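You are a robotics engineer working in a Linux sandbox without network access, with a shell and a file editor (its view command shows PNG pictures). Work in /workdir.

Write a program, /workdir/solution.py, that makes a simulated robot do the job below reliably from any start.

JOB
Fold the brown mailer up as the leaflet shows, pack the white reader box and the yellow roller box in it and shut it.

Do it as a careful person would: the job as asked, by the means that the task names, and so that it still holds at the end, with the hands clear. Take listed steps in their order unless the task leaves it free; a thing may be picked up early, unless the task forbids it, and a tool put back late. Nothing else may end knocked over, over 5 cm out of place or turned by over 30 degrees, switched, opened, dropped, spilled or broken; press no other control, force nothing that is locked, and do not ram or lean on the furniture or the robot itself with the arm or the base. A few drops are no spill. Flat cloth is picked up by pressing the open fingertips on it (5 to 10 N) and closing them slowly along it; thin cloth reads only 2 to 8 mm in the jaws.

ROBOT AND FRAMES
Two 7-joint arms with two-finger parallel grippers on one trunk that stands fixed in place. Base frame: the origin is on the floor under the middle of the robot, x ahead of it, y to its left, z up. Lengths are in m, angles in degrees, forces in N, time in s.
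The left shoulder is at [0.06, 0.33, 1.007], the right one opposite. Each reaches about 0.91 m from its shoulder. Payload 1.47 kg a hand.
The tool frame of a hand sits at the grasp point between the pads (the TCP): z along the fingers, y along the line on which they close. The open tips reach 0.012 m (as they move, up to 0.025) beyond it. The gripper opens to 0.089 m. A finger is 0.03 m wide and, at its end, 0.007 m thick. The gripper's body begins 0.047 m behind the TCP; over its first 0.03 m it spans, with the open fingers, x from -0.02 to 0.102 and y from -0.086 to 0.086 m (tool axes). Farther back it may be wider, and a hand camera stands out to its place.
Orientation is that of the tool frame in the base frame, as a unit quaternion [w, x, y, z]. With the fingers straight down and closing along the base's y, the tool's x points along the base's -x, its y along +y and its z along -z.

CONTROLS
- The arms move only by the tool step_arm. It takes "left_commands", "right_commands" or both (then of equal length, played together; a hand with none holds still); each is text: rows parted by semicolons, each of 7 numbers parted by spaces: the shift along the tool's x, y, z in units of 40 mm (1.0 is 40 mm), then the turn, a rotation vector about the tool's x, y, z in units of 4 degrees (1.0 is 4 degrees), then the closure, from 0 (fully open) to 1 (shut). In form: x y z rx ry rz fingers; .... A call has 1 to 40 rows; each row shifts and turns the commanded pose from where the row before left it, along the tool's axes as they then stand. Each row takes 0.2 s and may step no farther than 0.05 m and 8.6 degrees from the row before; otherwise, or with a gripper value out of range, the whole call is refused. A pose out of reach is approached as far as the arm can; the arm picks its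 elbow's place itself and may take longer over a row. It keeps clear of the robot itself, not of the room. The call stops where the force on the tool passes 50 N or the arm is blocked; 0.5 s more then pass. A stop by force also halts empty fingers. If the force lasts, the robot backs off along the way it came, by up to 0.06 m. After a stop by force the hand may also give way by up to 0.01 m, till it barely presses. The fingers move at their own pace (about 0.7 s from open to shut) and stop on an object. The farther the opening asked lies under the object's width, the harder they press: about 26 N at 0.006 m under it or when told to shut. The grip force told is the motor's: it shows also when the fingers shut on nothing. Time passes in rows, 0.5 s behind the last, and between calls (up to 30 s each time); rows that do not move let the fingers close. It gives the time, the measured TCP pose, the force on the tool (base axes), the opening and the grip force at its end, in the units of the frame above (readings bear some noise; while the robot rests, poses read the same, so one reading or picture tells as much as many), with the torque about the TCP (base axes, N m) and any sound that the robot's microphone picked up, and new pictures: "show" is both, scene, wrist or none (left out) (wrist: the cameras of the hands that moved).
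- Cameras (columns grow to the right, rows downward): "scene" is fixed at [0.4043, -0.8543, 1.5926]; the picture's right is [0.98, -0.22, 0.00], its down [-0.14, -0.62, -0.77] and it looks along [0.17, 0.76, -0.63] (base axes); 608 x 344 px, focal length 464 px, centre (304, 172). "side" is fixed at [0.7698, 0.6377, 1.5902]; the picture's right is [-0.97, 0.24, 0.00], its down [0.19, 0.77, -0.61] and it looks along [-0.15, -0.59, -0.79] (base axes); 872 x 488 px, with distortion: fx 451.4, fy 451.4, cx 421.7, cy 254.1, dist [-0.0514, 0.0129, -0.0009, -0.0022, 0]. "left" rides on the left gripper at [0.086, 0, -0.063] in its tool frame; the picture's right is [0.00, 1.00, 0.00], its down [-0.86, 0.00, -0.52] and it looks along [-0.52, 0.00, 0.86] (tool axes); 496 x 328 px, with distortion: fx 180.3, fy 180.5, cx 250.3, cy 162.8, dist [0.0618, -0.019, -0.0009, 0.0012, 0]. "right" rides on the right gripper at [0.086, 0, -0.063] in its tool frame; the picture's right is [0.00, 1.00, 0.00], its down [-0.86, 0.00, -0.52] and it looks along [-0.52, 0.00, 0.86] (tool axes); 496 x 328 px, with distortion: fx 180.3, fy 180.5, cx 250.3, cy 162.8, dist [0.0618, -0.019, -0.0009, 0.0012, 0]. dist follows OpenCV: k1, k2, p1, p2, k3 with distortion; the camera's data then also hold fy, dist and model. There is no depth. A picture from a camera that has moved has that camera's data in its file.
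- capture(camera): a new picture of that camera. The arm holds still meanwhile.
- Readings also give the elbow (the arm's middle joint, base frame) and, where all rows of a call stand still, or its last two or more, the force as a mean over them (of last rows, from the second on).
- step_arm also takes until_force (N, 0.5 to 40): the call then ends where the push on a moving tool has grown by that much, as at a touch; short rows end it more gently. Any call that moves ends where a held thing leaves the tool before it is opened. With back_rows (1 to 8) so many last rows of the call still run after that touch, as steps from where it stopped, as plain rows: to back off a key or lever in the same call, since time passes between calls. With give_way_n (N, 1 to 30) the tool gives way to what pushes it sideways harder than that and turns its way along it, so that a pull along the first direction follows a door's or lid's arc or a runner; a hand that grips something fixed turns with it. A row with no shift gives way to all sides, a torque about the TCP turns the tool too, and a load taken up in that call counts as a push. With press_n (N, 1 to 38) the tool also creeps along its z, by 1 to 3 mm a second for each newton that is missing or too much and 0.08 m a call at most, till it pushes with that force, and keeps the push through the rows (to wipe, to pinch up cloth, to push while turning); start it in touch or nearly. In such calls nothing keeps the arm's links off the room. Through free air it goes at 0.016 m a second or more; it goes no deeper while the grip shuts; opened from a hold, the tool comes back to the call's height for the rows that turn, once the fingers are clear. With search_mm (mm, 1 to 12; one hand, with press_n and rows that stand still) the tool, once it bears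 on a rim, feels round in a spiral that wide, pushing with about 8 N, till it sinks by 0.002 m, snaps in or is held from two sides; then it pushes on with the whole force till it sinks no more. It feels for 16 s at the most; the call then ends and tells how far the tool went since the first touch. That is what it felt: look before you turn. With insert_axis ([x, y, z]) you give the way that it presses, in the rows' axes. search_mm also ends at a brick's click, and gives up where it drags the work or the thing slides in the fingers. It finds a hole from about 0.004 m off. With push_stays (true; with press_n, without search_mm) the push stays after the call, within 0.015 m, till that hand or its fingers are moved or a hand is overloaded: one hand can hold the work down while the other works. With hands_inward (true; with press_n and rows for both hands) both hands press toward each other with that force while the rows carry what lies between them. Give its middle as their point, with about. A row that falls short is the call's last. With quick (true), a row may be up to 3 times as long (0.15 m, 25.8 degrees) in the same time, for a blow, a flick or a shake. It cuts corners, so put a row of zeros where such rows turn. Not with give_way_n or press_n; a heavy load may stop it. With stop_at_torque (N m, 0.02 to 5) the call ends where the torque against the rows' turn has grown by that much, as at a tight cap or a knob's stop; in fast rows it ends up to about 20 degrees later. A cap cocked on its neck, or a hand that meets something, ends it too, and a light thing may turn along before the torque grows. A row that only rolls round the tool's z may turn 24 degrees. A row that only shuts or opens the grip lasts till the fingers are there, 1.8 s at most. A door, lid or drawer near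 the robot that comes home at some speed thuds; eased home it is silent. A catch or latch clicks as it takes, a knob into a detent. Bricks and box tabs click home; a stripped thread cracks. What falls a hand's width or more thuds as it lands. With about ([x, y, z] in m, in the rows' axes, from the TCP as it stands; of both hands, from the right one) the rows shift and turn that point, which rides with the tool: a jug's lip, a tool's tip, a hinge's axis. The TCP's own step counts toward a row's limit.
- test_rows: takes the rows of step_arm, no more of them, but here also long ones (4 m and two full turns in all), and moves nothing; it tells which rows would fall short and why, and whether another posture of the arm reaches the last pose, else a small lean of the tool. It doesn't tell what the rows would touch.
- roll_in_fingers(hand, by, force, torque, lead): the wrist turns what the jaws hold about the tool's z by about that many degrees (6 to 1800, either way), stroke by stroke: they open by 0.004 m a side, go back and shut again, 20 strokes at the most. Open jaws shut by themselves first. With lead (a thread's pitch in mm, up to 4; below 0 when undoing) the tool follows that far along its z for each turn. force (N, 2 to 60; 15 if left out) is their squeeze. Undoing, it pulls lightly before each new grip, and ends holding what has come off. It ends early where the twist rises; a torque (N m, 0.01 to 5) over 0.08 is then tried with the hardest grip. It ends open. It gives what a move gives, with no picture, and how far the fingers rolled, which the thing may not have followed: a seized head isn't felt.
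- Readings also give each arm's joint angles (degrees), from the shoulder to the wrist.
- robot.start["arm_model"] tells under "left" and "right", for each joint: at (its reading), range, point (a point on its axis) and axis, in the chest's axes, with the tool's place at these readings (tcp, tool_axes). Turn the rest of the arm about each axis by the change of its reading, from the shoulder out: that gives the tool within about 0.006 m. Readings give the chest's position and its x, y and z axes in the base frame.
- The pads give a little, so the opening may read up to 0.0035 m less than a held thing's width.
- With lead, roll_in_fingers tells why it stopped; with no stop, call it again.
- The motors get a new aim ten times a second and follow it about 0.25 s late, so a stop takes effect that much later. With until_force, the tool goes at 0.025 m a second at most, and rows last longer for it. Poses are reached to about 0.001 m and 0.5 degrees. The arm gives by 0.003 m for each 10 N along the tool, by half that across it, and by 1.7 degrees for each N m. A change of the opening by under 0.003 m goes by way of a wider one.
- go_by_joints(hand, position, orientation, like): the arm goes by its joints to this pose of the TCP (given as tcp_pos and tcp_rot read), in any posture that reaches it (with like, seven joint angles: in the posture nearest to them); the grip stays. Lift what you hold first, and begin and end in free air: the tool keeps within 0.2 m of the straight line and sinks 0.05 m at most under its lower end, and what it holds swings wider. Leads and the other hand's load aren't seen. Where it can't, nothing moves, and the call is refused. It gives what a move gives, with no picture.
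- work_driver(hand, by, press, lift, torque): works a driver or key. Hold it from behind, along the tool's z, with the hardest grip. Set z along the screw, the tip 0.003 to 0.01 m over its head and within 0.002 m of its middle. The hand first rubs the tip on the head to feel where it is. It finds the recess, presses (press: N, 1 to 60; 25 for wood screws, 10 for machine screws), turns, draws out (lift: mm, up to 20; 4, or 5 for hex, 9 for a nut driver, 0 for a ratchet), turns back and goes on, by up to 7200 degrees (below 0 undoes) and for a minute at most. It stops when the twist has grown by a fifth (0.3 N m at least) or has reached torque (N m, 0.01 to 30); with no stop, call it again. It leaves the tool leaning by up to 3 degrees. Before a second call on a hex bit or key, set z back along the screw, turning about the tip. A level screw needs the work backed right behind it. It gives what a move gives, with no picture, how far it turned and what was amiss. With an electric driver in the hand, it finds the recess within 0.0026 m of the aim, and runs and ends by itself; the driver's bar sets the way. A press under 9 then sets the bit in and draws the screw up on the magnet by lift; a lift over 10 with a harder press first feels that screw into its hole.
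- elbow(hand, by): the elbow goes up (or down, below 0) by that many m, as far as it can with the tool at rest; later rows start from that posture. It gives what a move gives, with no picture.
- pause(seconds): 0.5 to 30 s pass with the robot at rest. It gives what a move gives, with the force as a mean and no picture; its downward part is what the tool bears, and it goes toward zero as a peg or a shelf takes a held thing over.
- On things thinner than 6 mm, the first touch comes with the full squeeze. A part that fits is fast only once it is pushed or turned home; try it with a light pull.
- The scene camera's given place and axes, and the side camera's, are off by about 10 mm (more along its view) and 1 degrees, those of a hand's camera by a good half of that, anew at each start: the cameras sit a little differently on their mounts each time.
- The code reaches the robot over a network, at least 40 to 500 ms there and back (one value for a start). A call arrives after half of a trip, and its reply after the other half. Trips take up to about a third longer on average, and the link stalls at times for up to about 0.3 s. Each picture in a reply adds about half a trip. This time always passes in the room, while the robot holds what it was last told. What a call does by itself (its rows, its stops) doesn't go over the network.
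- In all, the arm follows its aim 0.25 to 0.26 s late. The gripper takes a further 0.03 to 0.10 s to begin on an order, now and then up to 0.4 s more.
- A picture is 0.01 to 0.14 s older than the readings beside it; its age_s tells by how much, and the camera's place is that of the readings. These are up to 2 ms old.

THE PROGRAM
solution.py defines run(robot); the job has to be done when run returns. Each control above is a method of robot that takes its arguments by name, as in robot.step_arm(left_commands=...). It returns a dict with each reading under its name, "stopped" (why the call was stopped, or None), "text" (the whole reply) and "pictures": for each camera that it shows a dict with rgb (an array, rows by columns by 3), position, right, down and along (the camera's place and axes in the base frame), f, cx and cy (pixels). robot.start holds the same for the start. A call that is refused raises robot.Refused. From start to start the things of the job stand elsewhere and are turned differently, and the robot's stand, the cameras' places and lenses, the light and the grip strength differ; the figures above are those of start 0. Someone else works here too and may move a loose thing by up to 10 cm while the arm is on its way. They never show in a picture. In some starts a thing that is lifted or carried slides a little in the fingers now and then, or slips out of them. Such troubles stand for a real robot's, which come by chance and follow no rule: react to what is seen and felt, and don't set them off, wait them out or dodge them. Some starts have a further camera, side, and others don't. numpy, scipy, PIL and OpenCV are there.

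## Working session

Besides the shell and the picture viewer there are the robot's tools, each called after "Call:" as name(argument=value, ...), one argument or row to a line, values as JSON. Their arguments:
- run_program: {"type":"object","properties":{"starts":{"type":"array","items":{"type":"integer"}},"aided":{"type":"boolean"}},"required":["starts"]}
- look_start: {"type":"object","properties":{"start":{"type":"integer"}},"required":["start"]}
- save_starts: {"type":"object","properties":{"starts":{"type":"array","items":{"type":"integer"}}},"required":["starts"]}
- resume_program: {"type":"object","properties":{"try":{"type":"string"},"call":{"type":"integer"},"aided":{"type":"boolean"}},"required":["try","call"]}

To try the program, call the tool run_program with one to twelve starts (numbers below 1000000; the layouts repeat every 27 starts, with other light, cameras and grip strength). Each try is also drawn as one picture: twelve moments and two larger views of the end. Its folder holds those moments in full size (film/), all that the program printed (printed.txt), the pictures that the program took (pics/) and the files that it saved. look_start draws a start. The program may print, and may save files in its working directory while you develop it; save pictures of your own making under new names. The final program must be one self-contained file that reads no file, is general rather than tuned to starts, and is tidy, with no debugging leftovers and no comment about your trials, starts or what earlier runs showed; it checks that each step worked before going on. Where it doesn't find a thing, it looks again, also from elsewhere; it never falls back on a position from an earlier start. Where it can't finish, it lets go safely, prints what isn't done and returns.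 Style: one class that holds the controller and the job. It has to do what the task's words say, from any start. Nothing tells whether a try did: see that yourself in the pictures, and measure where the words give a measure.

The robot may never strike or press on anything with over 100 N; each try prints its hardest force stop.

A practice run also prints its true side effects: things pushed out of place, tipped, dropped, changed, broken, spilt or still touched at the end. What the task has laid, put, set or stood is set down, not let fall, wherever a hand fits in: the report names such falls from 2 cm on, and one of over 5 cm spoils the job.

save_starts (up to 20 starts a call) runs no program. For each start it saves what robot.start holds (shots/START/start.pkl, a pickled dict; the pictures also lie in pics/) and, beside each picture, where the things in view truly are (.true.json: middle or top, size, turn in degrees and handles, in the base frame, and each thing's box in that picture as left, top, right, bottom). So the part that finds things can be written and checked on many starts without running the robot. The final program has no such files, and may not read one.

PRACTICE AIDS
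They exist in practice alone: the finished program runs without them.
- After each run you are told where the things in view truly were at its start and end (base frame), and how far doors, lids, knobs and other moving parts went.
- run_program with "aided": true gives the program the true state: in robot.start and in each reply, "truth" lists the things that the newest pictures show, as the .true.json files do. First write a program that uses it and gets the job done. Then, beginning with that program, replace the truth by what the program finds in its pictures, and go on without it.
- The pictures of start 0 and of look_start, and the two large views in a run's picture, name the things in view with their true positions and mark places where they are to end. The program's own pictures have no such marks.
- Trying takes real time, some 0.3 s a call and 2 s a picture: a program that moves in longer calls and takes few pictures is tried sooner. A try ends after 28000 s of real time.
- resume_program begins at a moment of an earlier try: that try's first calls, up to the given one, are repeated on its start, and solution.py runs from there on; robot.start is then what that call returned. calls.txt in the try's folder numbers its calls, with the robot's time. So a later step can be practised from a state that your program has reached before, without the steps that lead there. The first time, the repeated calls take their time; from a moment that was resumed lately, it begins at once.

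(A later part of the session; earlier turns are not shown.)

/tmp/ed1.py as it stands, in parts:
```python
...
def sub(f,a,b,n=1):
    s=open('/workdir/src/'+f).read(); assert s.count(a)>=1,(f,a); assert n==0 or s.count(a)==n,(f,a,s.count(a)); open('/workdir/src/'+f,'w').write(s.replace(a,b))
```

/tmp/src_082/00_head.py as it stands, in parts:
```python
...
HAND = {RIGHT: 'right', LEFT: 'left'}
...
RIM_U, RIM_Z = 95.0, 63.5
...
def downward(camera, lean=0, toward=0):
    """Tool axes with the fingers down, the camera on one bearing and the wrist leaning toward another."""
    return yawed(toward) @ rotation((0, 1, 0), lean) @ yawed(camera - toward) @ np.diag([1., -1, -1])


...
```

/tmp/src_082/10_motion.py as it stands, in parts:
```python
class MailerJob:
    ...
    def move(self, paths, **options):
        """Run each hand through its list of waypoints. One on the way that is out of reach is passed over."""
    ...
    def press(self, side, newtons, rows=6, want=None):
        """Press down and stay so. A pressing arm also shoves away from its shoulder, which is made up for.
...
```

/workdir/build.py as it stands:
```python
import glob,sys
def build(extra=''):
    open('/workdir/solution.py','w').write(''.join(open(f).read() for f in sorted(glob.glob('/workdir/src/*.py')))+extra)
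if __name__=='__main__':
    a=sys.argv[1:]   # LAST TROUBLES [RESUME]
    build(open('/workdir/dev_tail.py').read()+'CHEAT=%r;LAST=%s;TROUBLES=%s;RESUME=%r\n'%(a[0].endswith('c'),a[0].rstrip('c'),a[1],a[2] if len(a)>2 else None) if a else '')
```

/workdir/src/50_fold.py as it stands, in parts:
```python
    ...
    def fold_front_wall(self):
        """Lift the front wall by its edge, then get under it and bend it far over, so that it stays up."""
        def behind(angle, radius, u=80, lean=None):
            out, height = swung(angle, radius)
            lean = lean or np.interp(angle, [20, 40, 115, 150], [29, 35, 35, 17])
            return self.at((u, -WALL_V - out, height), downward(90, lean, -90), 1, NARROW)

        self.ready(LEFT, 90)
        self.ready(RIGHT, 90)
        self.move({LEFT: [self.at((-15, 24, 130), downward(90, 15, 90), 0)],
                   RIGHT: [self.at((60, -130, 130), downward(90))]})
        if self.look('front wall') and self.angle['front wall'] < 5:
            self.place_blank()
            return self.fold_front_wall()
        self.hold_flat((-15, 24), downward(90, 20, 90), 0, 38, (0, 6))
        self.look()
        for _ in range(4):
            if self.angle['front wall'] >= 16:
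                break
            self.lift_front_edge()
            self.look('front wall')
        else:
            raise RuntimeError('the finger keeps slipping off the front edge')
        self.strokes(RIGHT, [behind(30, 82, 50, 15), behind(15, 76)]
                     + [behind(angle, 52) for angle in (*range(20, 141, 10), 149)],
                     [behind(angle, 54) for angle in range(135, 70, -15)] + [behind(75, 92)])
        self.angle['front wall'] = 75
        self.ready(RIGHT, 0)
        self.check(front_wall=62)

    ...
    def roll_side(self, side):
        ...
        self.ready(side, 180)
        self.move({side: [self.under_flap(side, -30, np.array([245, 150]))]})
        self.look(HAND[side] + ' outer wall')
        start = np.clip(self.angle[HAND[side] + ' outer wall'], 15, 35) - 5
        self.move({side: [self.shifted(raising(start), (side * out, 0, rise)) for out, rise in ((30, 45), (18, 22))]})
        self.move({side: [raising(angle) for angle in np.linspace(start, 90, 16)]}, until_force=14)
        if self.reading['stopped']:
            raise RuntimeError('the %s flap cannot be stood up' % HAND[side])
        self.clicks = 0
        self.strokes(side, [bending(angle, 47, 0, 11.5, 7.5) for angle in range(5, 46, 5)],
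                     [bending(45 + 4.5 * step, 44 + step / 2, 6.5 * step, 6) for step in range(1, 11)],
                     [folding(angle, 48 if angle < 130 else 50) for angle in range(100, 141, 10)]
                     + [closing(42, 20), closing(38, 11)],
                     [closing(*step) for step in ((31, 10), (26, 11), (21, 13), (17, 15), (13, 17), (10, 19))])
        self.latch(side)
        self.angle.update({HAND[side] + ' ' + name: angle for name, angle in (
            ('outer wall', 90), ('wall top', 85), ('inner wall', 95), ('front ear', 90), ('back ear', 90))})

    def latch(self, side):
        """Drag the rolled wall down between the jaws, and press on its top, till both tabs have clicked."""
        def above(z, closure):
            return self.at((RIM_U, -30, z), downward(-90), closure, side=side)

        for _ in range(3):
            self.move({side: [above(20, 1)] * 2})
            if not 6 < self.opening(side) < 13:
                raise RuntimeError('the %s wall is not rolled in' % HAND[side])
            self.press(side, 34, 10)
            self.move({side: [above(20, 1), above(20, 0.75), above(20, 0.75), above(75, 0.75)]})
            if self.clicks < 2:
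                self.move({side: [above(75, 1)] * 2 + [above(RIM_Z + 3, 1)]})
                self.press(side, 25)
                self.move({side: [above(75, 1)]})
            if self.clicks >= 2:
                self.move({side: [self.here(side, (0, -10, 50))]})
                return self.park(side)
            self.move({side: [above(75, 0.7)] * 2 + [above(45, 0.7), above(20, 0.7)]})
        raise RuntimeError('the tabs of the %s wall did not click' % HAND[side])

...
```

```bash
cd /workdir; cat > /tmp/c1.py <<'EOF'
exec(open('/tmp/ed1.py').read())
sub('90_run.py',"""        for _ in range(3):
            try:
                stage(*arguments)
""","""        for mishaps in range(4):
            self.mishaps = mishaps
            try:
                stage(*arguments)
""")
sub('10_motion.py',"""        self.clicks = 0
        self.angle =""","""        self.clicks = self.mishaps = 0
        self.angle =""")
sub('50_fold.py',"downward(90, 20, 90), 0, 38, (0, 6))","downward(90, 20, 90), 0, 32 if self.mishaps else 37, (0, 6))")
sub('50_fold.py',"""                self.move({side: [above(75, 1)] * 2 + [above(RIM_Z + 3, 1)]})
                self.press(side, 25)
""","""                self.move({side: [above(75, 1)] * 2 + [above(RIM_Z + 3, 1)]}, until_force=15)
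                self.press(side, 25)
""")
sub('50_fold.py',"""            self.move({side: [above(75, 0.7)] * 2 + [above(45, 0.7), above(20, 0.7)]})
""","""            self.move({side: [above(75, 0.7)] * 2 + [above(45, 0.7), above(20, 0.7)]}, until_force=15)
            if self.reading['stopped']:
                raise RuntimeError('the %s wall has sprung open' % HAND[side])
""")
EOF
python /tmp/c1.py; cat src/60_pack.py src/70_shut.py
```

```text
    # ---------------------------------------------------------------- packing

    @staticmethod
    def over_bench(point, camera, rise, width, lean, tilt=0):
        """Waypoint with the lowest corner of the open fingertips just over a point of the bench, plus a rise.

        The point and the camera's bearing are in the robot's frame."""
        axes = yawed(camera) @ rotation((1, 0, 0), tilt) @ downward(0, lean, 0)
        height = max(2.5 + 15 * sind(abs(lean)) + (width / 2 + 4.6) * sind(abs(tilt)), 6.5) + rise
        closure = closure_for(width)
        return np.array([point[0], point[1], BENCH + height]) - axes[:, 2] * tip_reach(closure), axes, closure

    def clearance(self, waypoint):
        """How far a hand stays from the mailer and from other things, taken to be as tall as they are wide."""
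        middles = waypoint[0] + HAND_SPHERES[:, :3] @ waypoint[1].T
        to_card = np.linalg.norm(middles[:, None] - self.rims(self.state())[0], axis=2).min(1)
        heights = 6 * ndimage.distance_transform_edt(self.blocked) + 20 * self.blocked
        cells = (middles[:, :2] - (AREA[0][0], AREA[1][0])) / 5
        over = middles[:, 2] - BENCH - ndimage.map_coordinates(heights, cells.T, order=1, mode='nearest')
        return (np.minimum(to_card, over) - HAND_SPHERES[:, 3]).min()

    def choose_grasp(self, box):
        """Hand, camera bearing, lean and tilt with which a box can be gripped across its width."""
        nearer = RIGHT if box['middle'][1] < self.origin[1] else LEFT
        for side in (nearer, -nearer):
            for lean, tilt, skew in GRASPS:
                for camera in sorted((box['yaw'] + skew, box['yaw'] + skew + 180), key=cosd):
                    low, high = (self.over_bench(box['middle'], camera, rise, 50, lean, tilt) for rise in (0, 90))
                    if (abs(self.wrist_roll(side, low)) < 168 and self.clearance(low) > 3
                            and self.within_reach(side, low) and self.within_reach(side, high)):
                        return side, camera, lean, tilt
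        raise RuntimeError('the box is out of reach')

    def swivel(self, side, start, end):
        """Waypoints from one to another, within reach and with the wrist rolling the way that its range allows."""
        bearings = [np.degrees(np.arctan2(axes[1, 0], axes[0, 0])) for _, axes, _ in (start, end)]
        roll = self.wrist_roll(side, end) - self.wrist_roll(side, start)
        turn = roll + wrap(bearings[1] - bearings[0] - roll)
        return [self.drawn_in(side, (start[0] + (end[0] - start[0]) * share,
                                     yawed(turn * share) @ blend(start[1], yawed(-turn) @ end[1], share), end[2]))
                for share in np.linspace(0, 1, 2 + int(abs(turn) // 34))[1:-1]] + [end]

    def within_reach(self, side, waypoint):
        """Whether the arm reaches a waypoint with a little to spare."""
        position, axes, _ = waypoint
        return self.posture(side, (position + (position - self.shoulder(side)) / 60, axes))[1] < 1

    def drawn_in(self, side, waypoint):
        """The waypoint, brought level toward the shoulder if it is too far out."""
        position, axes, closure = waypoint
        inward = (self.shoulder(side) - position) * (1, 1, 0)
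        trials = ((position + share * inward, axes, closure) for share in (0, 0.02, 0.04, 0.07))
        return next((trial for trial in trials if self.within_reach(side, trial)), waypoint)

    def look_inside(self, name, side, u):
        """Look for a box from close above a place in the mailer. Tells whether it lies in there."""
        self.move({side: [self.at((u, 20, 190), downward(-90, 8, -90), 0)]})
        self.look()
        self.boxes[name] = self.find_box(name, self.shots(side))
        self.move({side: [self.station(side, -120, 260)]})
        return self.packed(name)

    def search_box(self, name):
        """Look for a box in the mailer and on both sides of it."""
        near = RIGHT if GOODS[name]['u'] > 0 else LEFT
        self.park(-near, 260)
        self.ready(near, -120)
        if self.look_inside(name, near, GOODS[name]['u']):
            return
        for side in HAND:
            self.ready(side, 0)
        for stations in (((110, -40, 0), (240, 120, 90)), ((350, -60, 0), (350, 150, 60))):
            views = []
            for u, v, camera in stations:
                self.move({side: [self.at((u, v, 270), downward(camera), side=side, place=(*self.origin[:2], -90))]
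                           for side in HAND})
                views += self.shots(RIGHT, LEFT)
            self.boxes[name] = self.find_box(name, views)
            if self.boxes[name]:
                break
        for side in HAND:
            self.park(side, 260)
        if not self.boxes[name]:
            raise RuntimeError('the %s is not in sight' % name)

    def pick_up(self, name):
        """Look at a box from above, grip it and lift it. Gives the hand and its lean."""
        for _ in range(4):
            if not self.boxes[name]:
                self.search_box(name)
            expected = self.boxes[name]
            side, camera, lean, tilt = self.choose_grasp(expected)
            self.park(-side, 260)
            self.park(side, 280)
            above = self.over_bench(expected['middle'], camera, 90, JAWS, lean, tilt)
            self.move({side: self.swivel(side, self.here(side), self.shifted(above, (0, 0, 70))) + [above]})
            box = self.boxes[name] = self.find_box(name, self.shots(side))
            skew = box and wrap(box['yaw'] - expected['yaw'], 180)
            if box and np.linalg.norm(box['middle'] - expected['middle']) < 20 and abs(skew) < 20:
                camera += skew
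                width = box['size'][1]

                def around(rise, gap):
                    return self.over_bench(box['middle'], camera, rise, width + gap, lean, tilt)

                self.move({side: [around(rise, 18) for rise in (60, 40, box['size'][2] + 4)]})
                self.move({side: [around(0, 18)]}, until_force=8)
                if not self.reading['stopped']:
                    self.move({side: [around(0, gap) for gap in (8, 2, -8, -8)]})
                    self.move({side: [self.here(side, (0, 0, rise)) for rise in (5, 20, 42)]})
                    if abs(self.opening(side) - width) < 5:
                        self.holds[side] = 'box'
                        return side, lean
                self.move({side: [self.here(side, closure=closure_for(width + 18))] * 2})
            self.move({side: [self.here(side, (0, 0, 180 - self.tip(side)[2]))]})
            self.boxes[name] = self.find_box(name, self.shots(side))
        raise RuntimeError('the %s could not be picked up' % name)

    def carry(self, name, side, path):
        """Take the held box along waypoints, and make sure that it is still held."""
        self.move({side: [(position, axes, self.closure[side]) for position, axes, _ in path]})
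        if abs(self.opening(side) - self.boxes[name]['size'][1]) > 4:
            self.boxes[name] = self.holds[side] = None
            raise RuntimeError('the %s has slipped from the fingers' % name)

    def set_down(self, name, side, point, camera, lean):
        """Lower the held box till it stands, let go of it and lift the hand."""
        width = self.boxes[name]['size'][1]
        self.carry(name, side, [self.over_bench(point, camera, rise, width, lean) for rise in (45, 25, 14)])
        self.move({side: [self.over_bench(point, camera, -2, width, lean)[:2] + (self.closure[side],)]}, until_force=4)
        self.holds[side] = None
        self.move({side: [self.here(side, (0, 0, rise), closure_for(width + 10)) for rise in (0, 0, 1, 25, 60, 110)]})
        self.boxes[name] = dict(self.boxes[name], middle=np.array([*point[:2], BENCH + 9]), yaw=camera)

    def set_aside(self, name, side, lean):
        """Put the held box on the nearest free spot that its hand reaches well."""
        grid, taken = self.bench_grid(5), self.blocked | self.reserved
        for other, box in self.boxes.items():
            if box and other != name:
                taken = taken | self.covered(box, 5)
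        room = 5 * ndimage.distance_transform_edt(~taken)
        reach = np.linalg.norm((grid - self.shoulder(side))[..., :2], axis=-1)
        cost = (np.linalg.norm(grid - self.boxes[name]['middle'], axis=-1) + 30 * np.maximum(58 - room, 0)
                + 5 * np.maximum(np.abs(reach - 490) - 150, 0))
        spot = grid[np.unravel_index(cost.argmin(), cost.shape)]
        outward = spot - self.shoulder(side)
        roll = np.clip(self.wrist_roll(side, self.here(side)), -150, 150)
        camera = np.degrees(np.arctan2(outward[1], outward[0])) + roll
        self.carry(name, side, self.swivel(side, self.here(side), self.over_bench(spot, camera, 45, 40, lean)))
        self.set_down(name, side, spot, camera, lean)

    def packed(self, name):
        box = self.boxes[name]
        return box is not None and (np.abs(self.axes.T @ (box['middle'] - self.origin))[:2] < (80, 45)).all()

    def place_for(self, name):
        """Where along u a box is to go: in its usual place, or beside a box that has come to lie there."""
        u = GOODS[name]['u']
        for other in filter(self.packed, GOODS):
            taken = (self.boxes[other]['middle'] - self.origin) @ self.axes[:, 0]
            if abs(taken - u) < 48:
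                return taken - np.copysign(52, taken)
        return u

    def pack(self, name):
        """Fetch a box, carry it round the raised lid and set it down in the mailer."""
        if not self.boxes[name]:
            self.search_box(name)
        if self.packed(name):
            return
        side, lean = self.pick_up(name)
        if lean < 10:
            self.set_aside(name, side, lean)
            side, lean = self.pick_up(name)
        camera, u = self.yaw - 90, self.place_for(name)

        def over(point, rise, turn=0):
            return self.over_bench(self.origin + self.axes @ (*point, 0), camera - side * turn, rise, 40, lean)

        start_u, start_v, _ = self.tip(side)
        way = np.sign(start_u)
        path = [self.here(side, (way * max(310 - abs(start_u), 0) if start_v > -100 else 0, 0, 0))]
        path += self.swivel(side, path[0], over((way * 310, -40), 50, 35))
        self.carry(name, side, path + [over((way * 170, -20), 85, 20), over((u, -10), 85)])
        self.look()
        self.set_down(name, side, self.origin + self.axes @ (u, 3, 0), camera, lean)
        if not self.look_inside(name, side, u):
            raise RuntimeError('the %s is not to be seen in the mailer' % name)

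    # ---------------------------------------------------------------- lid

    def lid_lean(self):
        return np.clip(self.angle['back wall'] + self.angle['lid'] - 90, -5, 15)

    def fold_tuck_flap(self):
        """Pinch the tuck flap from the side and turn it far over."""
        def pinching(angle, u, closure):
            crease = on_lid(lean, 0, LID)
            return self.turned(self.at(crease + (u, 0, 28), sideways((1, 0, 0), (0, 0, -1)), closure),
                               crease, (1, 0, 0), lean + angle)

        self.hold_side_wall(LEFT)
        self.ready(RIGHT, 0)
        self.look()
        lean, start = self.lid_lean(), self.angle['tuck flap']
        self.swing(RIGHT, pinching(start, 200, 0.5))
        self.move({RIGHT: [pinching(start, u, closure) for u, closure in ((110, 0.5), (66, 0.5), (66, 1), (66, 1))]})
        self.check_grip(RIGHT, 'tuck flap')
        self.move({RIGHT: [pinching(angle, 66, 1) for angle in np.linspace(start, 110, 15)]})
        self.check_grip(RIGHT, 'tuck flap')
        self.move({RIGHT: [pinching(angle, 66, 1) for angle in np.linspace(102, 60, 6)]
                   + [pinching(60, u, 0.7) for u in (66, 66, 160)] + [pinching(30, 200, 1)]})
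        self.angle['tuck flap'] = 54
        self.ready(RIGHT, 0)

    def fold_wing(self, side):
        """Sweep a wing of the lid far in."""
        def behind(angle, shift=(0, 0, 0)):
            axes = sideways((*heading(np.interp(angle, [0, 60, 150], [20, 5, -20])), 0.4), (0, 0, 1))
            radius = np.interp(angle, [0, 60, 120], [42, 40, 38])
            tipped = lean + np.interp(angle, [0, 30, 90, 150], [0, 7, 0, -7])
            point = on_lid(tipped, WING_U + radius * cosd(angle), 56, radius * sind(angle))
            push = on_lid(tipped, -sind(angle), 0, cosd(angle)) - on_lid(tipped, 0, 0)
            return self.at(touching(point, push, axes) + shift, axes, side=side)

        if self.holds[side]:
            self.release(side)
        self.hold_side_wall(-side)
        self.ready(side, 180)
        self.look()
        lean, name = self.lid_lean(), HAND[side] + ' lid wing'
        self.strokes(side, [behind(0, shift) for shift in ((70, 15, 40), (30, 15, 0), (0, 12, 0))],
                     [behind(angle) for angle in (*range(0, 136, 15), 152)],
                     [behind(angle) for angle in (135, 120, 100, 80, 60)]
                     + [behind(60, shift) for shift in ((60, -20, 20), (110, -20, 50))])
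        self.angle[name] = 80
        self.park(side)
        self.check(**{name: 68})

    def lean_on_left_wall(self, u):
        """Press on the left wall's top with the leaning fingers, whose side then funnels the wing in from u."""
        height = RIM_Z + (SIDE_U + 1.2 - u) * sind(28) / cosd(28)
        self.strokes(LEFT, *([self.at((u + out, 6, height + rise), downward(0, 28, 0), 1, (-15, 0, 0), LEFT)]
                             for out, rise in ((12, 12), (0, 4))))
        self.press(LEFT, 15)
        self.holds[LEFT] = 'wall top'

    def guide_lid(self, *paths):
        """Run the right hand through several paths, for as long as the lid follows it lightly."""
        for path in paths:
            self.move({RIGHT: path})
            if np.linalg.norm(self.force(RIGHT)) > 13:
                raise RuntimeError('the lid has caught on a wall')

    def shut_lid(self):
        """Bring the lid down with the open jaws astride its corner, so that wing and tuck flap go in with it."""
        def at_wing(angle, length, u, width, gap=0):
            axes = downward(40, 22, 0)
            point = on_lid(angle, u - width * axes[0, 1], length, -1.3 - gap)
            return self.at(point, axes, closure_for(width), (-15, -width / 2, 0))

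        def at_corner(length, u, width, axes):
            return self.at(on_lid(54, u, length, -1.3), axes, closure_for(width), (-15, -width / 2, 0))

        def at_flap(angle, bend, radius):
            back = on_lid(angle, 45, 68, -1.3)
            span = on_lid(angle, 45, LID + radius * cosd(bend) + 1.3 * sind(bend),
                          radius * sind(bend) - 1.3 * cosd(bend)) - back
            width = np.linalg.norm(span)
            return self.at(back, downward(0, np.degrees(np.arctan2(-span[2], -span[1])), -90), closure_for(width),
                           (0, -width / 2, 0))

        def on_top(angle, length, lean):
            return self.at(on_lid(angle, 30, length, -1.3), downward(0, lean, 90), 0.35,
                           (0, -33.5 if lean > 0 else -29, 0))

        for side in HAND:
            if self.holds[side]:
                self.release(side)
            self.ready(side, 0)
        self.look('lid')
        self.move({LEFT: [self.at((u, 6, z), downward(0, 28, 0), 1, (-15, 0, 0), LEFT)
                          for u, z in ((170, 120), (125, 80))]})
        self.lean_on_left_wall(85)
        start = at_wing(self.lid_lean(), 78, 125, 85, 10)
        self.guide_lid([self.shifted(start, shift) for shift in ((40, 0, 90), (10, 0, 40), (0, 0, 0))],
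                       [at_wing(*step) for step in ((10, 76, 110, 70), (18, 72, 97, 58), (26, 66, 88, 52),
                                                    (34, 60, 84, 50), (40, 57, 84, 50))],
                       [at_wing(angle, 56, 84, 48) for angle in (44, 48, 51, 54)],
                       [at_corner(60, 55, 70, downward(40, 18, 10)), at_corner(66, 55, 88, downward(35, 20, 68)),
                        at_corner(68, 50, 88, downward(18, 25, 90)), at_corner(68, 35, 88, downward(0, 25, 90))],
                       [at_flap(54, *step) for step in ((55, 44), (70, 42), (85, 40), (100, 38), (115, 36))],
                       [at_flap(*step) for step in ((57, 115, 35), (60, 115, 34), (63, 113, 32), (66, 110, 30),
                                                    (69, 106, 28))])
        self.lean_on_left_wall(93)
        self.strokes(RIGHT, [on_top(*step) for step in ((70, 72, -8), (74, 76, 5), (80, 80, 14), (86, 84, 18),
                                                        (90, 86, 18), (93, 86, 18))],
                     [on_top(angle, 86, 18) for angle in (90, 85, 75)])
        self.move({RIGHT: [self.here(RIGHT, (30, 0, 90))]})
        self.angle.update({'lid': 90, 'tuck flap': 88, 'left lid wing': 89, 'right lid wing': 89})
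        self.park(RIGHT)
        self.release(LEFT)
        self.move({side: [self.here(side, closure=0)] * 3 for side in HAND})
        self.check(lid=76)
```

```bash
cd /workdir; python build.py; python -c "import solution"; awk 'length>120' solution.py | wc -l; wc -l solution.py; cp solution.py /tmp/sol_097.py
```

```text
0
1698 solution.py
```

Call:
run_program(
  starts=[3012,3013,3014,3015,3016,3017,3018,3019,3020,3021,3022,3023],
)

```text
start 3012: the program ran to its end; ended at 687 s after 408 calls; force stops 0; side effects: none; picture: runs/097_start3012/film.png
truly, at the start (base frame, m): brown mailer middle [0.482, 0.138, 0.741], turned -88.0 degrees; white reader box middle [0.618, -0.132, 0.749], turned -2.0 degrees; brown mailer inside top [0.486, 0.138, 0.743], turned -88.0 degrees; yellow roller box middle [0.704, 0.342, 0.749], turned -111.0 degrees; brown mailer right inner wall middle [0.49, -0.058, 0.741], turned to 0.0 degrees (shut 90.0, open 0.0); brown mailer right wall top middle [0.489, -0.025, 0.741], turned to 0.0 degrees (shut 90.0, open 0.0); brown mailer right outer wall middle [0.487, 0.009, 0.741], turned to -0.0 degrees (shut 90.0, open 0.0); brown mailer right front ear middle [0.401, 0.015, 0.741], turned to -0.0 degrees (shut 90.0, open 0.0); blue battery middle [0.489, -0.214, 0.749], turned -124.0 degrees; brown mailer right back ear middle [0.573, 0.022, 0.741], turned to 0.0 degrees (shut 90.0, open 0.0); green display box middle [0.381, -0.211, 0.749], turned -63.0 degrees; brown mailer left front ear middle [0.391, 0.254, 0.741], turned to -0.0 degrees (shut 90.0, open 0.0); brown mailer left outer wall middle [0.476, 0.267, 0.741], turned to -0.0 degrees (shut 90.0, open 0.0); brown mailer left wall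 top middle [0.475, 0.301, 0.741], turned to 0.0 degrees (shut 90.0, open 0.0); brown mailer left inner wall middle [0.473, 0.334, 0.741], turned to 0.0 degrees (shut 90.0, open 0.0); brown mailer front wall middle [0.395, 0.134, 0.741], turned to 0.0 degrees (shut 90.0, open 0.0)
truly, at the end (base frame, m): brown mailer middle [0.416, 0.066, 0.741], turned -95.0 degrees; white reader box middle [0.618, -0.132, 0.749], turned -2.0 degrees; brown mailer inside top [0.42, 0.066, 0.743], turned -95.0 degrees; yellow roller box middle [0.704, 0.342, 0.749], turned -111.0 degrees; brown mailer right inner wall middle [0.402, -0.108, 0.802], turned to 0.9 degrees (shut 90.0, open 0.0); brown mailer right lid wing middle [0.486, -0.049, 0.854], turned to 11.9 degrees (shut 90.0, open 0.0); brown mailer left inner wall middle [0.431, 0.248, 0.791], turned to 1.2 degrees (shut 90.0, open 0.0); brown mailer left lid wing middle [0.509, 0.168, 0.854], turned to 1.0 degrees (shut 90.0, open 0.0); brown mailer right wall top middle [0.404, -0.083, 0.781], turned to 0.8 degrees (shut 90.0, open 0.0); brown mailer left wall top middle [0.429, 0.22, 0.773], turned to 1.1 degrees (shut 90.0, open 0.0); brown mailer left front ear middle [0.38, 0.172, 0.777], turned to 72.8 degrees (shut 90.0, open 0.0); brown mailer right front ear middle [0.364, -0.031, 0.777], turned to 75.1 degrees (shut 90.0, open 0.0); brown mailer right back ear middle [0.453, -0.041, 0.777], turned to 68.2 degrees (shut 90.0, open 0.0); brown mailer right outer wall middle [0.406, -0.056, 0.76], turned to 37.7 degrees (shut 90.0, open 0.0); brown mailer left outer wall middle [0.427, 0.191, 0.757], turned to 29.5 degrees (shut 90.0, open 0.0); brown mailer tuck flap middle [0.508, 0.059, 0.934], turned to -0.1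 degrees (shut 90.0, open 0.0)
truly, parts that move: brown mailer right inner wall turns from 90 (shut) to 0 (open) degrees: 0 at the start, 0 to 8 on the way, 0.9 at the end; brown mailer right wall top turns from 90 (shut) to 0 (open) degrees: 0 at the start, 0 to 8.4 on the way, 0.8 at the end; brown mailer right outer wall turns from 90 (shut) to 0 (open) degrees: -0 at the start, -0 to 90.5 on the way, 37.7 at the end; brown mailer right front ear turns from 90 (shut) to 0 (open) degrees: -0 at the start, -10.2 to 142.8 on the way, 75.1 at the end; brown mailer right back ear turns from 90 (shut) to 0 (open) degrees: 0 at the start, -4.7 to 136.3 on the way, 68.2 at the end; brown mailer left front ear turns from 90 (shut) to 0 (open) degrees: -0 at the start, -10.2 to 144.4 on the way, 72.8 at the end; brown mailer left outer wall turns from 90 (shut) to 0 (open) degrees: -0 at the start, -1.2 to 90.6 on the way, 29.5 at the end; brown mailer left wall top turns from 90 (shut) to 0 (open) degrees: 0 at the start, -0.2 to 8.5 on the way, 1.1 at the end
Trying to roll in the right wall: the right flap cannot be stood up
Trying to roll in the right wall: the right flap cannot be stood up
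Trying to roll in the right wall: the right flap cannot be stood up
Trying to roll in the right wall: the right flap cannot be stood up
Not done: roll in the right wall, roll in the left wall, pack the white reader box, pack the yellow roller box, fold the tuck flap, fold the right wing, fold the left wing, shut the lid

start 3013: the program ran to its end; ended at 587 s after 344 calls; force stops 0; side effects: none; picture: runs/097_start3013/film.png
truly, at the start (base frame, m): brown mailer middle [0.45, -0.04, 0.741], turned -103.0 degrees; white reader box middle [0.631, -0.291, 0.749], turned 25.0 degrees; brown mailer inside top [0.454, -0.041, 0.743], turned -103.0 degrees; yellow roller box middle [0.653, 0.212, 0.749], turned -100.0 degrees; brown mailer left inner wall middle [0.493, 0.151, 0.741], turned to 0.0 degrees (shut 90.0, open 0.0); brown mailer left wall top middle [0.486, 0.119, 0.741], turned to 0.0 degrees (shut 90.0, open 0.0); brown mailer left front ear middle [0.393, 0.096, 0.741], turned to -0.0 degrees (shut 90.0, open 0.0); brown mailer left outer wall middle [0.478, 0.086, 0.741], turned to -0.0 degrees (shut 90.0, open 0.0); red keypad box middle [0.418, 0.31, 0.749], turned -65.0 degrees; brown mailer right inner wall middle [0.408, -0.232, 0.741], turned to 0.0 degrees (shut 90.0, open 0.0); spare printer module middle [0.554, 0.304, 0.756], turned -80.0 degrees; brown mailer right wall top middle [0.415, -0.199, 0.741], turned to 0.0 degrees (shut 90.0, open 0.0); brown mailer left back ear middle [0.56, 0.058, 0.741], turned to 0.0 degrees (shut 90.0, open 0.0); brown mailer right outer wall middle [0.422, -0.166, 0.741], turned to -0.0 degrees (shut 90.0, open 0.0); green display box middle [0.471, -0.347, 0.749],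 turned -57.0 degrees; brown mailer right front ear middle [0.341, -0.139, 0.741], turned to -0.0 degrees (shut 90.0, open 0.0)
truly, at the end (base frame, m): brown mailer middle [0.453, -0.029, 0.741], turned -92.0 degrees; white reader box middle [0.456, -0.059, 0.752], turned -2.0 degrees; yellow roller box middle [0.458, -0.004, 0.752], turned 177.0 degrees; brown mailer right wall top middle [0.449, -0.125, 0.802], turned to 90.5 degrees (shut 90.0, open 0.0); brown mailer left wall top middle [0.456, 0.066, 0.802], turned to 92.5 degrees (shut 90.0, open 0.0); brown mailer right outer wall middle [0.449, -0.128, 0.772], turned to 89.5 degrees (shut 90.0, open 0.0); brown mailer right lid wing middle [0.45, -0.117, 0.778], turned to 89.0 degrees (shut 90.0, open 0.0); brown mailer left front ear middle [0.424, 0.067, 0.771], turned to 89.5 degrees (shut 90.0, open 0.0); brown mailer left outer wall middle [0.456, 0.069, 0.772], turned to 89.5 degrees (shut 90.0, open 0.0); brown mailer left lid wing middle [0.456, 0.058, 0.778], turned to 89.0 degrees (shut 90.0, open 0.0); brown mailer right inner wall middle [0.449, -0.121, 0.772], turned to 88.9 degrees (shut 90.0, open 0.0); brown mailer left inner wall middle [0.456, 0.062, 0.772], turned to 86.9 degrees (shut 90.0, open 0.0); brown mailer left back ear middle [0.487, 0.064, 0.77], turned to 89.5 degrees (shut 90.0, open 0.0); green display box middle [0.471, -0.347, 0.749], turned -57.0 degrees; brown mailer lid middle [0.453, -0.029, 0.8], turned to 91.1 degrees (shut 90.0, open 0.0); red keypad box middle [0.418, 0.31, 0.749], turned -65.0 degrees
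truly, parts that move: brown mailer left inner wall turns from 90 (shut) to 0 (open) degrees: 0 at the start, 0 to 109.2 on the way, 86.9 at the end; brown mailer left wall top turns from 90 (shut) to 0 (open) degrees: 0 at the start, -0.1 to 98.4 on the way, 92.5 at the end; brown mailer left front ear turns from 90 (shut) to 0 (open) degrees: -0 at the start, -19.6 to 146.1 on the way, 89.5 at the end; brown mailer left outer wall turns from 90 (shut) to 0 (open) degrees: -0 at the start, -0 to 91.5 on the way, 89.5 at the end; brown mailer right inner wall turns from 90 (shut) to 0 (open) degrees: 0 at the start, 0 to 109.1 on the way, 88.9 at the end; brown mailer right wall top turns from 90 (shut) to 0 (open) degrees: 0 at the start, 0 to 99.1 on the way, 90.5 at the end; brown mailer left back ear turns from 90 (shut) to 0 (open) degrees: 0 at the start, -4.3 to 148.4 on the way, 89.5 at the end; brown mailer right outer wall turns from 90 (shut) to 0 (open) degrees: -0 at the start, -0 to 90.9 on the way, 89.5 at the end
The mailer is folded, packed and shut.

start 3014: the program ran to its end; ended at 713 s after 333 calls; force stops 0; side effects: none; picture: runs/097_start3014/film.png
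truly, at the start (base frame, m): brown mailer middle [0.538, 0.066, 0.741], turned -116.0 degrees; white reader box middle [0.76, -0.212, 0.749], turned 151.0 degrees; brown mailer inside top [0.541, 0.064, 0.743], turned -116.0 degrees; yellow roller box middle [0.84, 0.272, 0.749], turned -24.0 degrees; red keypad box middle [0.472, 0.351, 0.749], turned -114.0 degrees; brown mailer left front ear middle [0.512, 0.211, 0.741], turned to -0.0 degrees (shut 90.0, open 0.0); brown mailer front wall middle [0.459, 0.103, 0.741], turned to 0.0 degrees (shut 90.0, open 0.0); brown mailer left outer wall middle [0.593, 0.182, 0.741], turned to -0.0 degrees (shut 90.0, open 0.0); brown mailer left wall top middle [0.608, 0.213, 0.741], turned to 0.0 degrees (shut 90.0, open 0.0); spare printer module middle [0.601, 0.367, 0.756], turned -69.0 degrees; brown mailer left inner wall middle [0.622, 0.243, 0.741], turned to 0.0 degrees (shut 90.0, open 0.0); brown mailer right front ear middle [0.409, -0.005, 0.741], turned to -0.0 degrees (shut 90.0, open 0.0); brown mailer left back ear middle [0.667, 0.137, 0.741], turned to 0.0 degrees (shut 90.0, open 0.0)
truly, at the end (base frame, m): brown mailer middle [0.491, 0.064, 0.741], turned -102.0 degrees; white reader box middle [0.489, 0.037, 0.752], turned 167.0 degrees; brown mailer inside top [0.495, 0.063, 0.743], turned -102.0 degrees; yellow roller box middle [0.498, 0.092, 0.752], turned -12.0 degrees; brown mailer right wall top middle [0.471, -0.029, 0.803], turned to 82.2 degrees (shut 90.0, open 0.0); brown mailer left wall top middle [0.512, 0.157, 0.803], turned to 81.4 degrees (shut 90.0, open 0.0); brown mailer right outer wall middle [0.47, -0.032, 0.772], turned to 89.6 degrees (shut 90.0, open 0.0); brown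 mailer right lid wing middle [0.473, -0.021, 0.778], turned to 89.0 degrees (shut 90.0, open 0.0); brown mailer right inner wall middle [0.471, -0.025, 0.773], turned to 97.1 degrees (shut 90.0, open 0.0); brown mailer left front ear middle [0.48, 0.164, 0.771], turned to 89.5 degrees (shut 90.0, open 0.0); brown mailer right back ear middle [0.501, -0.035, 0.77], turned to 89.5 degrees (shut 90.0, open 0.0); brown mailer right front ear middle [0.439, -0.022, 0.771], turned to 89.5 degrees (shut 90.0, open 0.0); brown mailer left lid wing middle [0.511, 0.149, 0.778], turned to 89.0 degrees (shut 90.0, open 0.0); brown mailer left outer wall middle [0.512, 0.16, 0.772], turned to 89.6 degrees (shut 90.0, open 0.0); brown mailer left inner wall middle [0.511, 0.153, 0.774], turned to 97.8 degrees (shut 90.0, open 0.0); red keypad box middle [0.472, 0.351, 0.749], turned -114.0 degrees
truly, parts that move: brown mailer left front ear turns from 90 (shut) to 0 (open) degrees: -0 at the start, -12.5 to 146.9 on the way, 89.5 at the end; brown mailer front wall turns from 90 (shut) to 0 (open) degrees: 0 at the start, 0 to 141.8 on the way, 89.1 at the end; brown mailer left outer wall turns from 90 (shut) to 0 (open) degrees: -0 at the start, -0.5 to 90.5 on the way, 89.6 at the end; brown mailer left wall top turns from 90 (shut) to 0 (open) degrees: 0 at the start, -0.2 to 98.8 on the way, 81.4 at the end; brown mailer left inner wall turns from 90 (shut) to 0 (open) degrees: 0 at the start, 0 to 109.5 on the way, 97.8 at the end; brown mailer right front ear turns from 90 (shut) to 0 (open) degrees: -0 at the start, -12.5 to 147.2 on the way, 89.5 at the end; brown mailer left back ear turns from 90 (shut) to 0 (open) degrees: 0 at the start, -5.1 to 149 on the way,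 89.5 at the end; brown mailer right inner wall turns from 90 (shut) to 0 (open) degrees: 0 at the start, 0 to 110.2 on the way, 97.1 at the end
The mailer is folded, packed and shut.

start 3015: the program ran to its end; ended at 695 s after 377 calls; force stops 0; side effects: none; picture: runs/097_start3015/film.png
truly, at the start (base frame, m): brown mailer middle [0.461, 0.033, 0.741], turned -118.0 degrees; white reader box middle [0.71, -0.218, 0.749], turned 77.0 degrees; brown mailer inside top [0.465, 0.032, 0.743], turned -118.0 degrees; yellow roller box middle [0.74, 0.22, 0.749], turned 11.0 degrees; cover sheet middle [0.56, 0.62, 0.776], turned 0.0 degrees; sheet rest middle [0.56, 0.62, 0.757], turned 0.0 degrees; short divider middle [0.4, 0.92, 0.756], turned -90.0 degrees; short divider middle [0.43, 0.92, 0.756], turned -90.0 degrees; spare printer module middle [0.56, 0.376, 0.756], turned -57.0 degrees; short divider middle [0.46, 0.92, 0.756], turned -90.0 degrees; divider rack middle [0.445, 0.92, 0.746], turned -90.0 degrees; red keypad box middle [0.442, 0.291, 0.749], turned -72.0 degrees
truly, at the end (base frame, m): brown mailer middle [0.498, 0.054, 0.741], turned -106.0 degrees; white reader box middle [0.49, 0.026, 0.752], turned -16.0 degrees; brown mailer inside top [0.501, 0.053, 0.743], turned -106.0 degrees; yellow roller box middle [0.507, 0.078, 0.752], turned -16.0 degrees; brown mailer right wall top middle [0.471, -0.037, 0.803], turned to 88.6 degrees (shut 90.0, open 0.0); brown mailer left wall top middle [0.524, 0.146, 0.803], turned to 81.4 degrees (shut 90.0, open 0.0); brown mailer right outer wall middle [0.47, -0.041, 0.772], turned to 89.5 degrees (shut 90.0, open 0.0); brown mailer right lid wing middle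 [0.474, -0.03, 0.778], turned to 89.0 degrees (shut 90.0, open 0.0); brown mailer right back ear middle [0.501, -0.046, 0.77], turned to 89.5 degrees (shut 90.0, open 0.0); brown mailer right inner wall middle [0.472, -0.034, 0.773], turned to 90.7 degrees (shut 90.0, open 0.0); brown mailer left front ear middle [0.493, 0.154, 0.771], turned to 89.5 degrees (shut 90.0, open 0.0); red keypad box middle [0.442, 0.291, 0.749], turned -72.0 degrees; brown mailer right front ear middle [0.44, -0.028, 0.771], turned to 89.5 degrees (shut 90.0, open 0.0); brown mailer left lid wing middle [0.522, 0.138, 0.778], turned to 89.0 degrees (shut 90.0, open 0.0); brown mailer left outer wall middle [0.525, 0.149, 0.772], turned to 89.6 degrees (shut 90.0, open 0.0); brown mailer left inner wall middle [0.523, 0.142, 0.774], turned to 97.8 degrees (shut 90.0, open 0.0)
truly, parts that move: brown mailer right back ear turns from 90 (shut) to 0 (open) degrees: 0 at the start, -4.2 to 146.1 on the way, 89.5 at the end; brown mailer right lid wing turns from 90 (shut) to 0 (open) degrees: 0 at the start, -15.5 to 155.3 on the way, 89 at the end; brown mailer right wall top turns from 90 (shut) to 0 (open) degrees: 0 at the start, 0 to 99.2 on the way, 88.6 at the end; brown mailer right inner wall turns from 90 (shut) to 0 (open) degrees: 0 at the start, 0 to 109.9 on the way, 90.7 at the end; brown mailer right outer wall turns from 90 (shut) to 0 (open) degrees: -0 at the start, -0 to 90.6 on the way, 89.5 at the end; brown mailer back wall turns from 90 (shut) to 0 (open) degrees: -0 at the start, -0.1 to 139.2 on the way, 91.3 at the end; brown mailer lid turns from 90 (shut) to 0 (open) degrees: -0 at the start, -5.2 to 91.2 on the way, 91.1 at the end; brown mailer right front ear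 turns from 90 (shut) to 0 (open) degrees: -0 at the start, -11.7 to 145.7 on the way, 89.5 at the end
Trying to pack the white reader box: the white reader box has slipped from the fingers
The mailer is folded, packed and shut.

start 3016: the program ran to its end; ended at 627 s after 338 calls; force stops 0; side effects: none; picture: runs/097_start3016/film.png
truly, at the start (base frame, m): brown mailer middle [0.536, 0.055, 0.741], turned -102.0 degrees; white reader box middle [0.74, -0.265, 0.749], turned -59.0 degrees; brown mailer inside top [0.54, 0.054, 0.743], turned -102.0 degrees; yellow roller box middle [0.785, 0.282, 0.749], turned -109.0 degrees; cover sheet middle [0.61, 0.62, 0.776], turned 0.0 degrees; sheet rest middle [0.61, 0.62, 0.757], turned 0.0 degrees; short divider middle [0.45, 0.92, 0.756], turned -90.0 degrees; short divider middle [0.48, 0.92, 0.756], turned -90.0 degrees; green display box middle [0.535, -0.299, 0.749], turned -108.0 degrees
truly, at the end (base frame, m): brown mailer middle [0.504, 0.045, 0.741], turned -89.0 degrees; white reader box middle [0.507, 0.017, 0.752], turned 1.0 degrees; brown mailer inside top [0.508, 0.045, 0.743], turned -89.0 degrees; yellow roller box middle [0.505, 0.07, 0.752], turned -179.0 degrees; brown mailer right wall top middle [0.505, -0.05, 0.803], turned to 83.0 degrees (shut 90.0, open 0.0); brown mailer left wall top middle [0.503, 0.14, 0.803], turned to 82.8 degrees (shut 90.0, open 0.0); brown mailer right outer wall middle [0.505, -0.054, 0.772], turned to 89.6 degrees (shut 90.0, open 0.0); brown mailer right lid wing middle [0.506, -0.043, 0.778], turned to 89.0 degrees (shut 90.0, open 0.0); brown mailer right front ear middle [0.473, -0.051, 0.771], turned to 89.5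 degrees (shut 90.0, open 0.0); brown mailer right inner wall middle [0.505, -0.047, 0.773], turned to 96.2 degrees (shut 90.0, open 0.0); brown mailer left outer wall middle [0.503, 0.143, 0.772], turned to 89.6 degrees (shut 90.0, open 0.0); brown mailer left lid wing middle [0.503, 0.132, 0.778], turned to 89.0 degrees (shut 90.0, open 0.0); brown mailer left front ear middle [0.471, 0.14, 0.771], turned to 89.5 degrees (shut 90.0, open 0.0); brown mailer left inner wall middle [0.503, 0.136, 0.773], turned to 96.4 degrees (shut 90.0, open 0.0); brown mailer right back ear middle [0.536, -0.05, 0.77], turned to 89.5 degrees (shut 90.0, open 0.0); brown mailer left back ear middle [0.534, 0.14, 0.77], turned to 89.5 degrees (shut 90.0, open 0.0)
truly, parts that move: brown mailer right inner wall turns from 90 (shut) to 0 (open) degrees: 0 at the start, 0 to 110 on the way, 96.2 at the end; brown mailer right wall top turns from 90 (shut) to 0 (open) degrees: 0 at the start, 0 to 98.8 on the way, 83 at the end; brown mailer right outer wall turns from 90 (shut) to 0 (open) degrees: -0 at the start, -0 to 90.7 on the way, 89.6 at the end; brown mailer right front ear turns from 90 (shut) to 0 (open) degrees: -0 at the start, -15.1 to 145.3 on the way, 89.5 at the end; brown mailer right back ear turns from 90 (shut) to 0 (open) degrees: 0 at the start, -4.6 to 148.4 on the way, 89.5 at the end; brown mailer right lid wing turns from 90 (shut) to 0 (open) degrees: 0 at the start, -14.7 to 156.4 on the way, 89 at the end; brown mailer front wall turns from 90 (shut) to 0 (open) degrees: 0 at the start, 0 to 143 on the way, 89.1 at the end; brown mailer back wall turns from 90 (shut) to 0 (open) degrees: -0 at the start, -0.1 to 139.5 on the way, 91.2 at the end
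The mailer is folded, packed and shut.

start 3017: the program ran to its end; ended at 750 s after 375 calls; force stops 1, the hardest at 50 N; side effects: none; picture: runs/097_start3017/film.png
truly, at the start (base frame, m): brown mailer middle [0.485, -0.08, 0.742], turned -26.0 degrees; white reader box middle [0.587, -0.322, 0.749], turned 26.0 degrees; brown mailer inside top [0.487, -0.077, 0.743], turned -26.0 degrees; yellow roller box middle [0.63, 0.359, 0.749], turned -174.0 degrees; blue battery middle [0.483, -0.271, 0.749], turned -122.0 degrees; brown mailer right front ear middle [0.555, -0.21, 0.742], turned to -0.0 degrees (shut 90.0, open 0.0); brown mailer left lid wing middle [0.463, 0.123, 0.742], turned to -0.0 degrees (shut 90.0, open 0.0); spare printer module middle [0.522, 0.285, 0.756], turned -96.0 degrees; brown mailer left back ear middle [0.415, 0.049, 0.742], turned to -0.0 degrees (shut 90.0, open 0.0); red keypad box middle [0.302, 0.241, 0.749], turned -97.0 degrees; brown mailer right wall top middle [0.631, -0.153, 0.742], turned to -0.0 degrees (shut 90.0, open 0.0); brown mailer right inner wall middle [0.661, -0.167, 0.742], turned to -0.0 degrees (shut 90.0, open 0.0); brown mailer right outer wall middle [0.601, -0.138, 0.742], turned to 0.0 degrees (shut 90.0, open 0.0); green display box middle [0.364, -0.255, 0.749], turned -103.0 degrees; brown mailer front wall middle [0.447, -0.158, 0.742], turned to -0.0 degrees (shut 90.0, open 0.0); brown mailer lid middle [0.561, 0.074, 0.742], turned to -0.0 degrees (shut 90.0, open 0.0)
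truly, at the end (base frame, m): brown mailer middle [0.407, 0.027, 0.741], turned -86.0 degrees; white reader box middle [0.412, -0.004, 0.752], turned 4.0 degrees; brown mailer inside top [0.411, 0.028, 0.743], turned -86.0 degrees; yellow roller box middle [0.41, 0.05, 0.752], turned 5.0 degrees; brown mailer right wall top middle [0.414, -0.068, 0.803], turned to 83.7 degrees (shut 90.0, open 0.0); brown mailer left wall top middle [0.4, 0.122, 0.803], turned to 81.9 degrees (shut 90.0, open 0.0); brown mailer right front ear middle [0.382, -0.07, 0.771], turned to 89.5 degrees (shut 90.0, open 0.0); brown mailer right outer wall middle [0.414, -0.071, 0.772], turned to 89.6 degrees (shut 90.0, open 0.0); brown mailer right lid wing middle [0.414, -0.06, 0.778], turned to 89.0 degrees (shut 90.0, open 0.0); brown mailer left outer wall middle [0.4, 0.125, 0.772], turned to 89.6 degrees (shut 90.0, open 0.0); brown mailer left lid wing middle [0.401, 0.114, 0.778], turned to 89.0 degrees (shut 90.0, open 0.0); brown mailer right inner wall middle [0.414, -0.064, 0.773], turned to 95.6 degrees (shut 90.0, open 0.0); brown mailer left inner wall middle [0.4, 0.118, 0.773], turned to 97.4 degrees (shut 90.0, open 0.0); brown mailer left front ear middle [0.368, 0.12, 0.771], turned to 89.5 degrees (shut 90.0, open 0.0); brown mailer left back ear middle [0.431, 0.124, 0.77], turned to 89.5 degrees (shut 90.0, open 0.0); brown mailer right back ear middle [0.445, -0.065, 0.77], turned to 89.5 degrees (shut 90.0, open 0.0)
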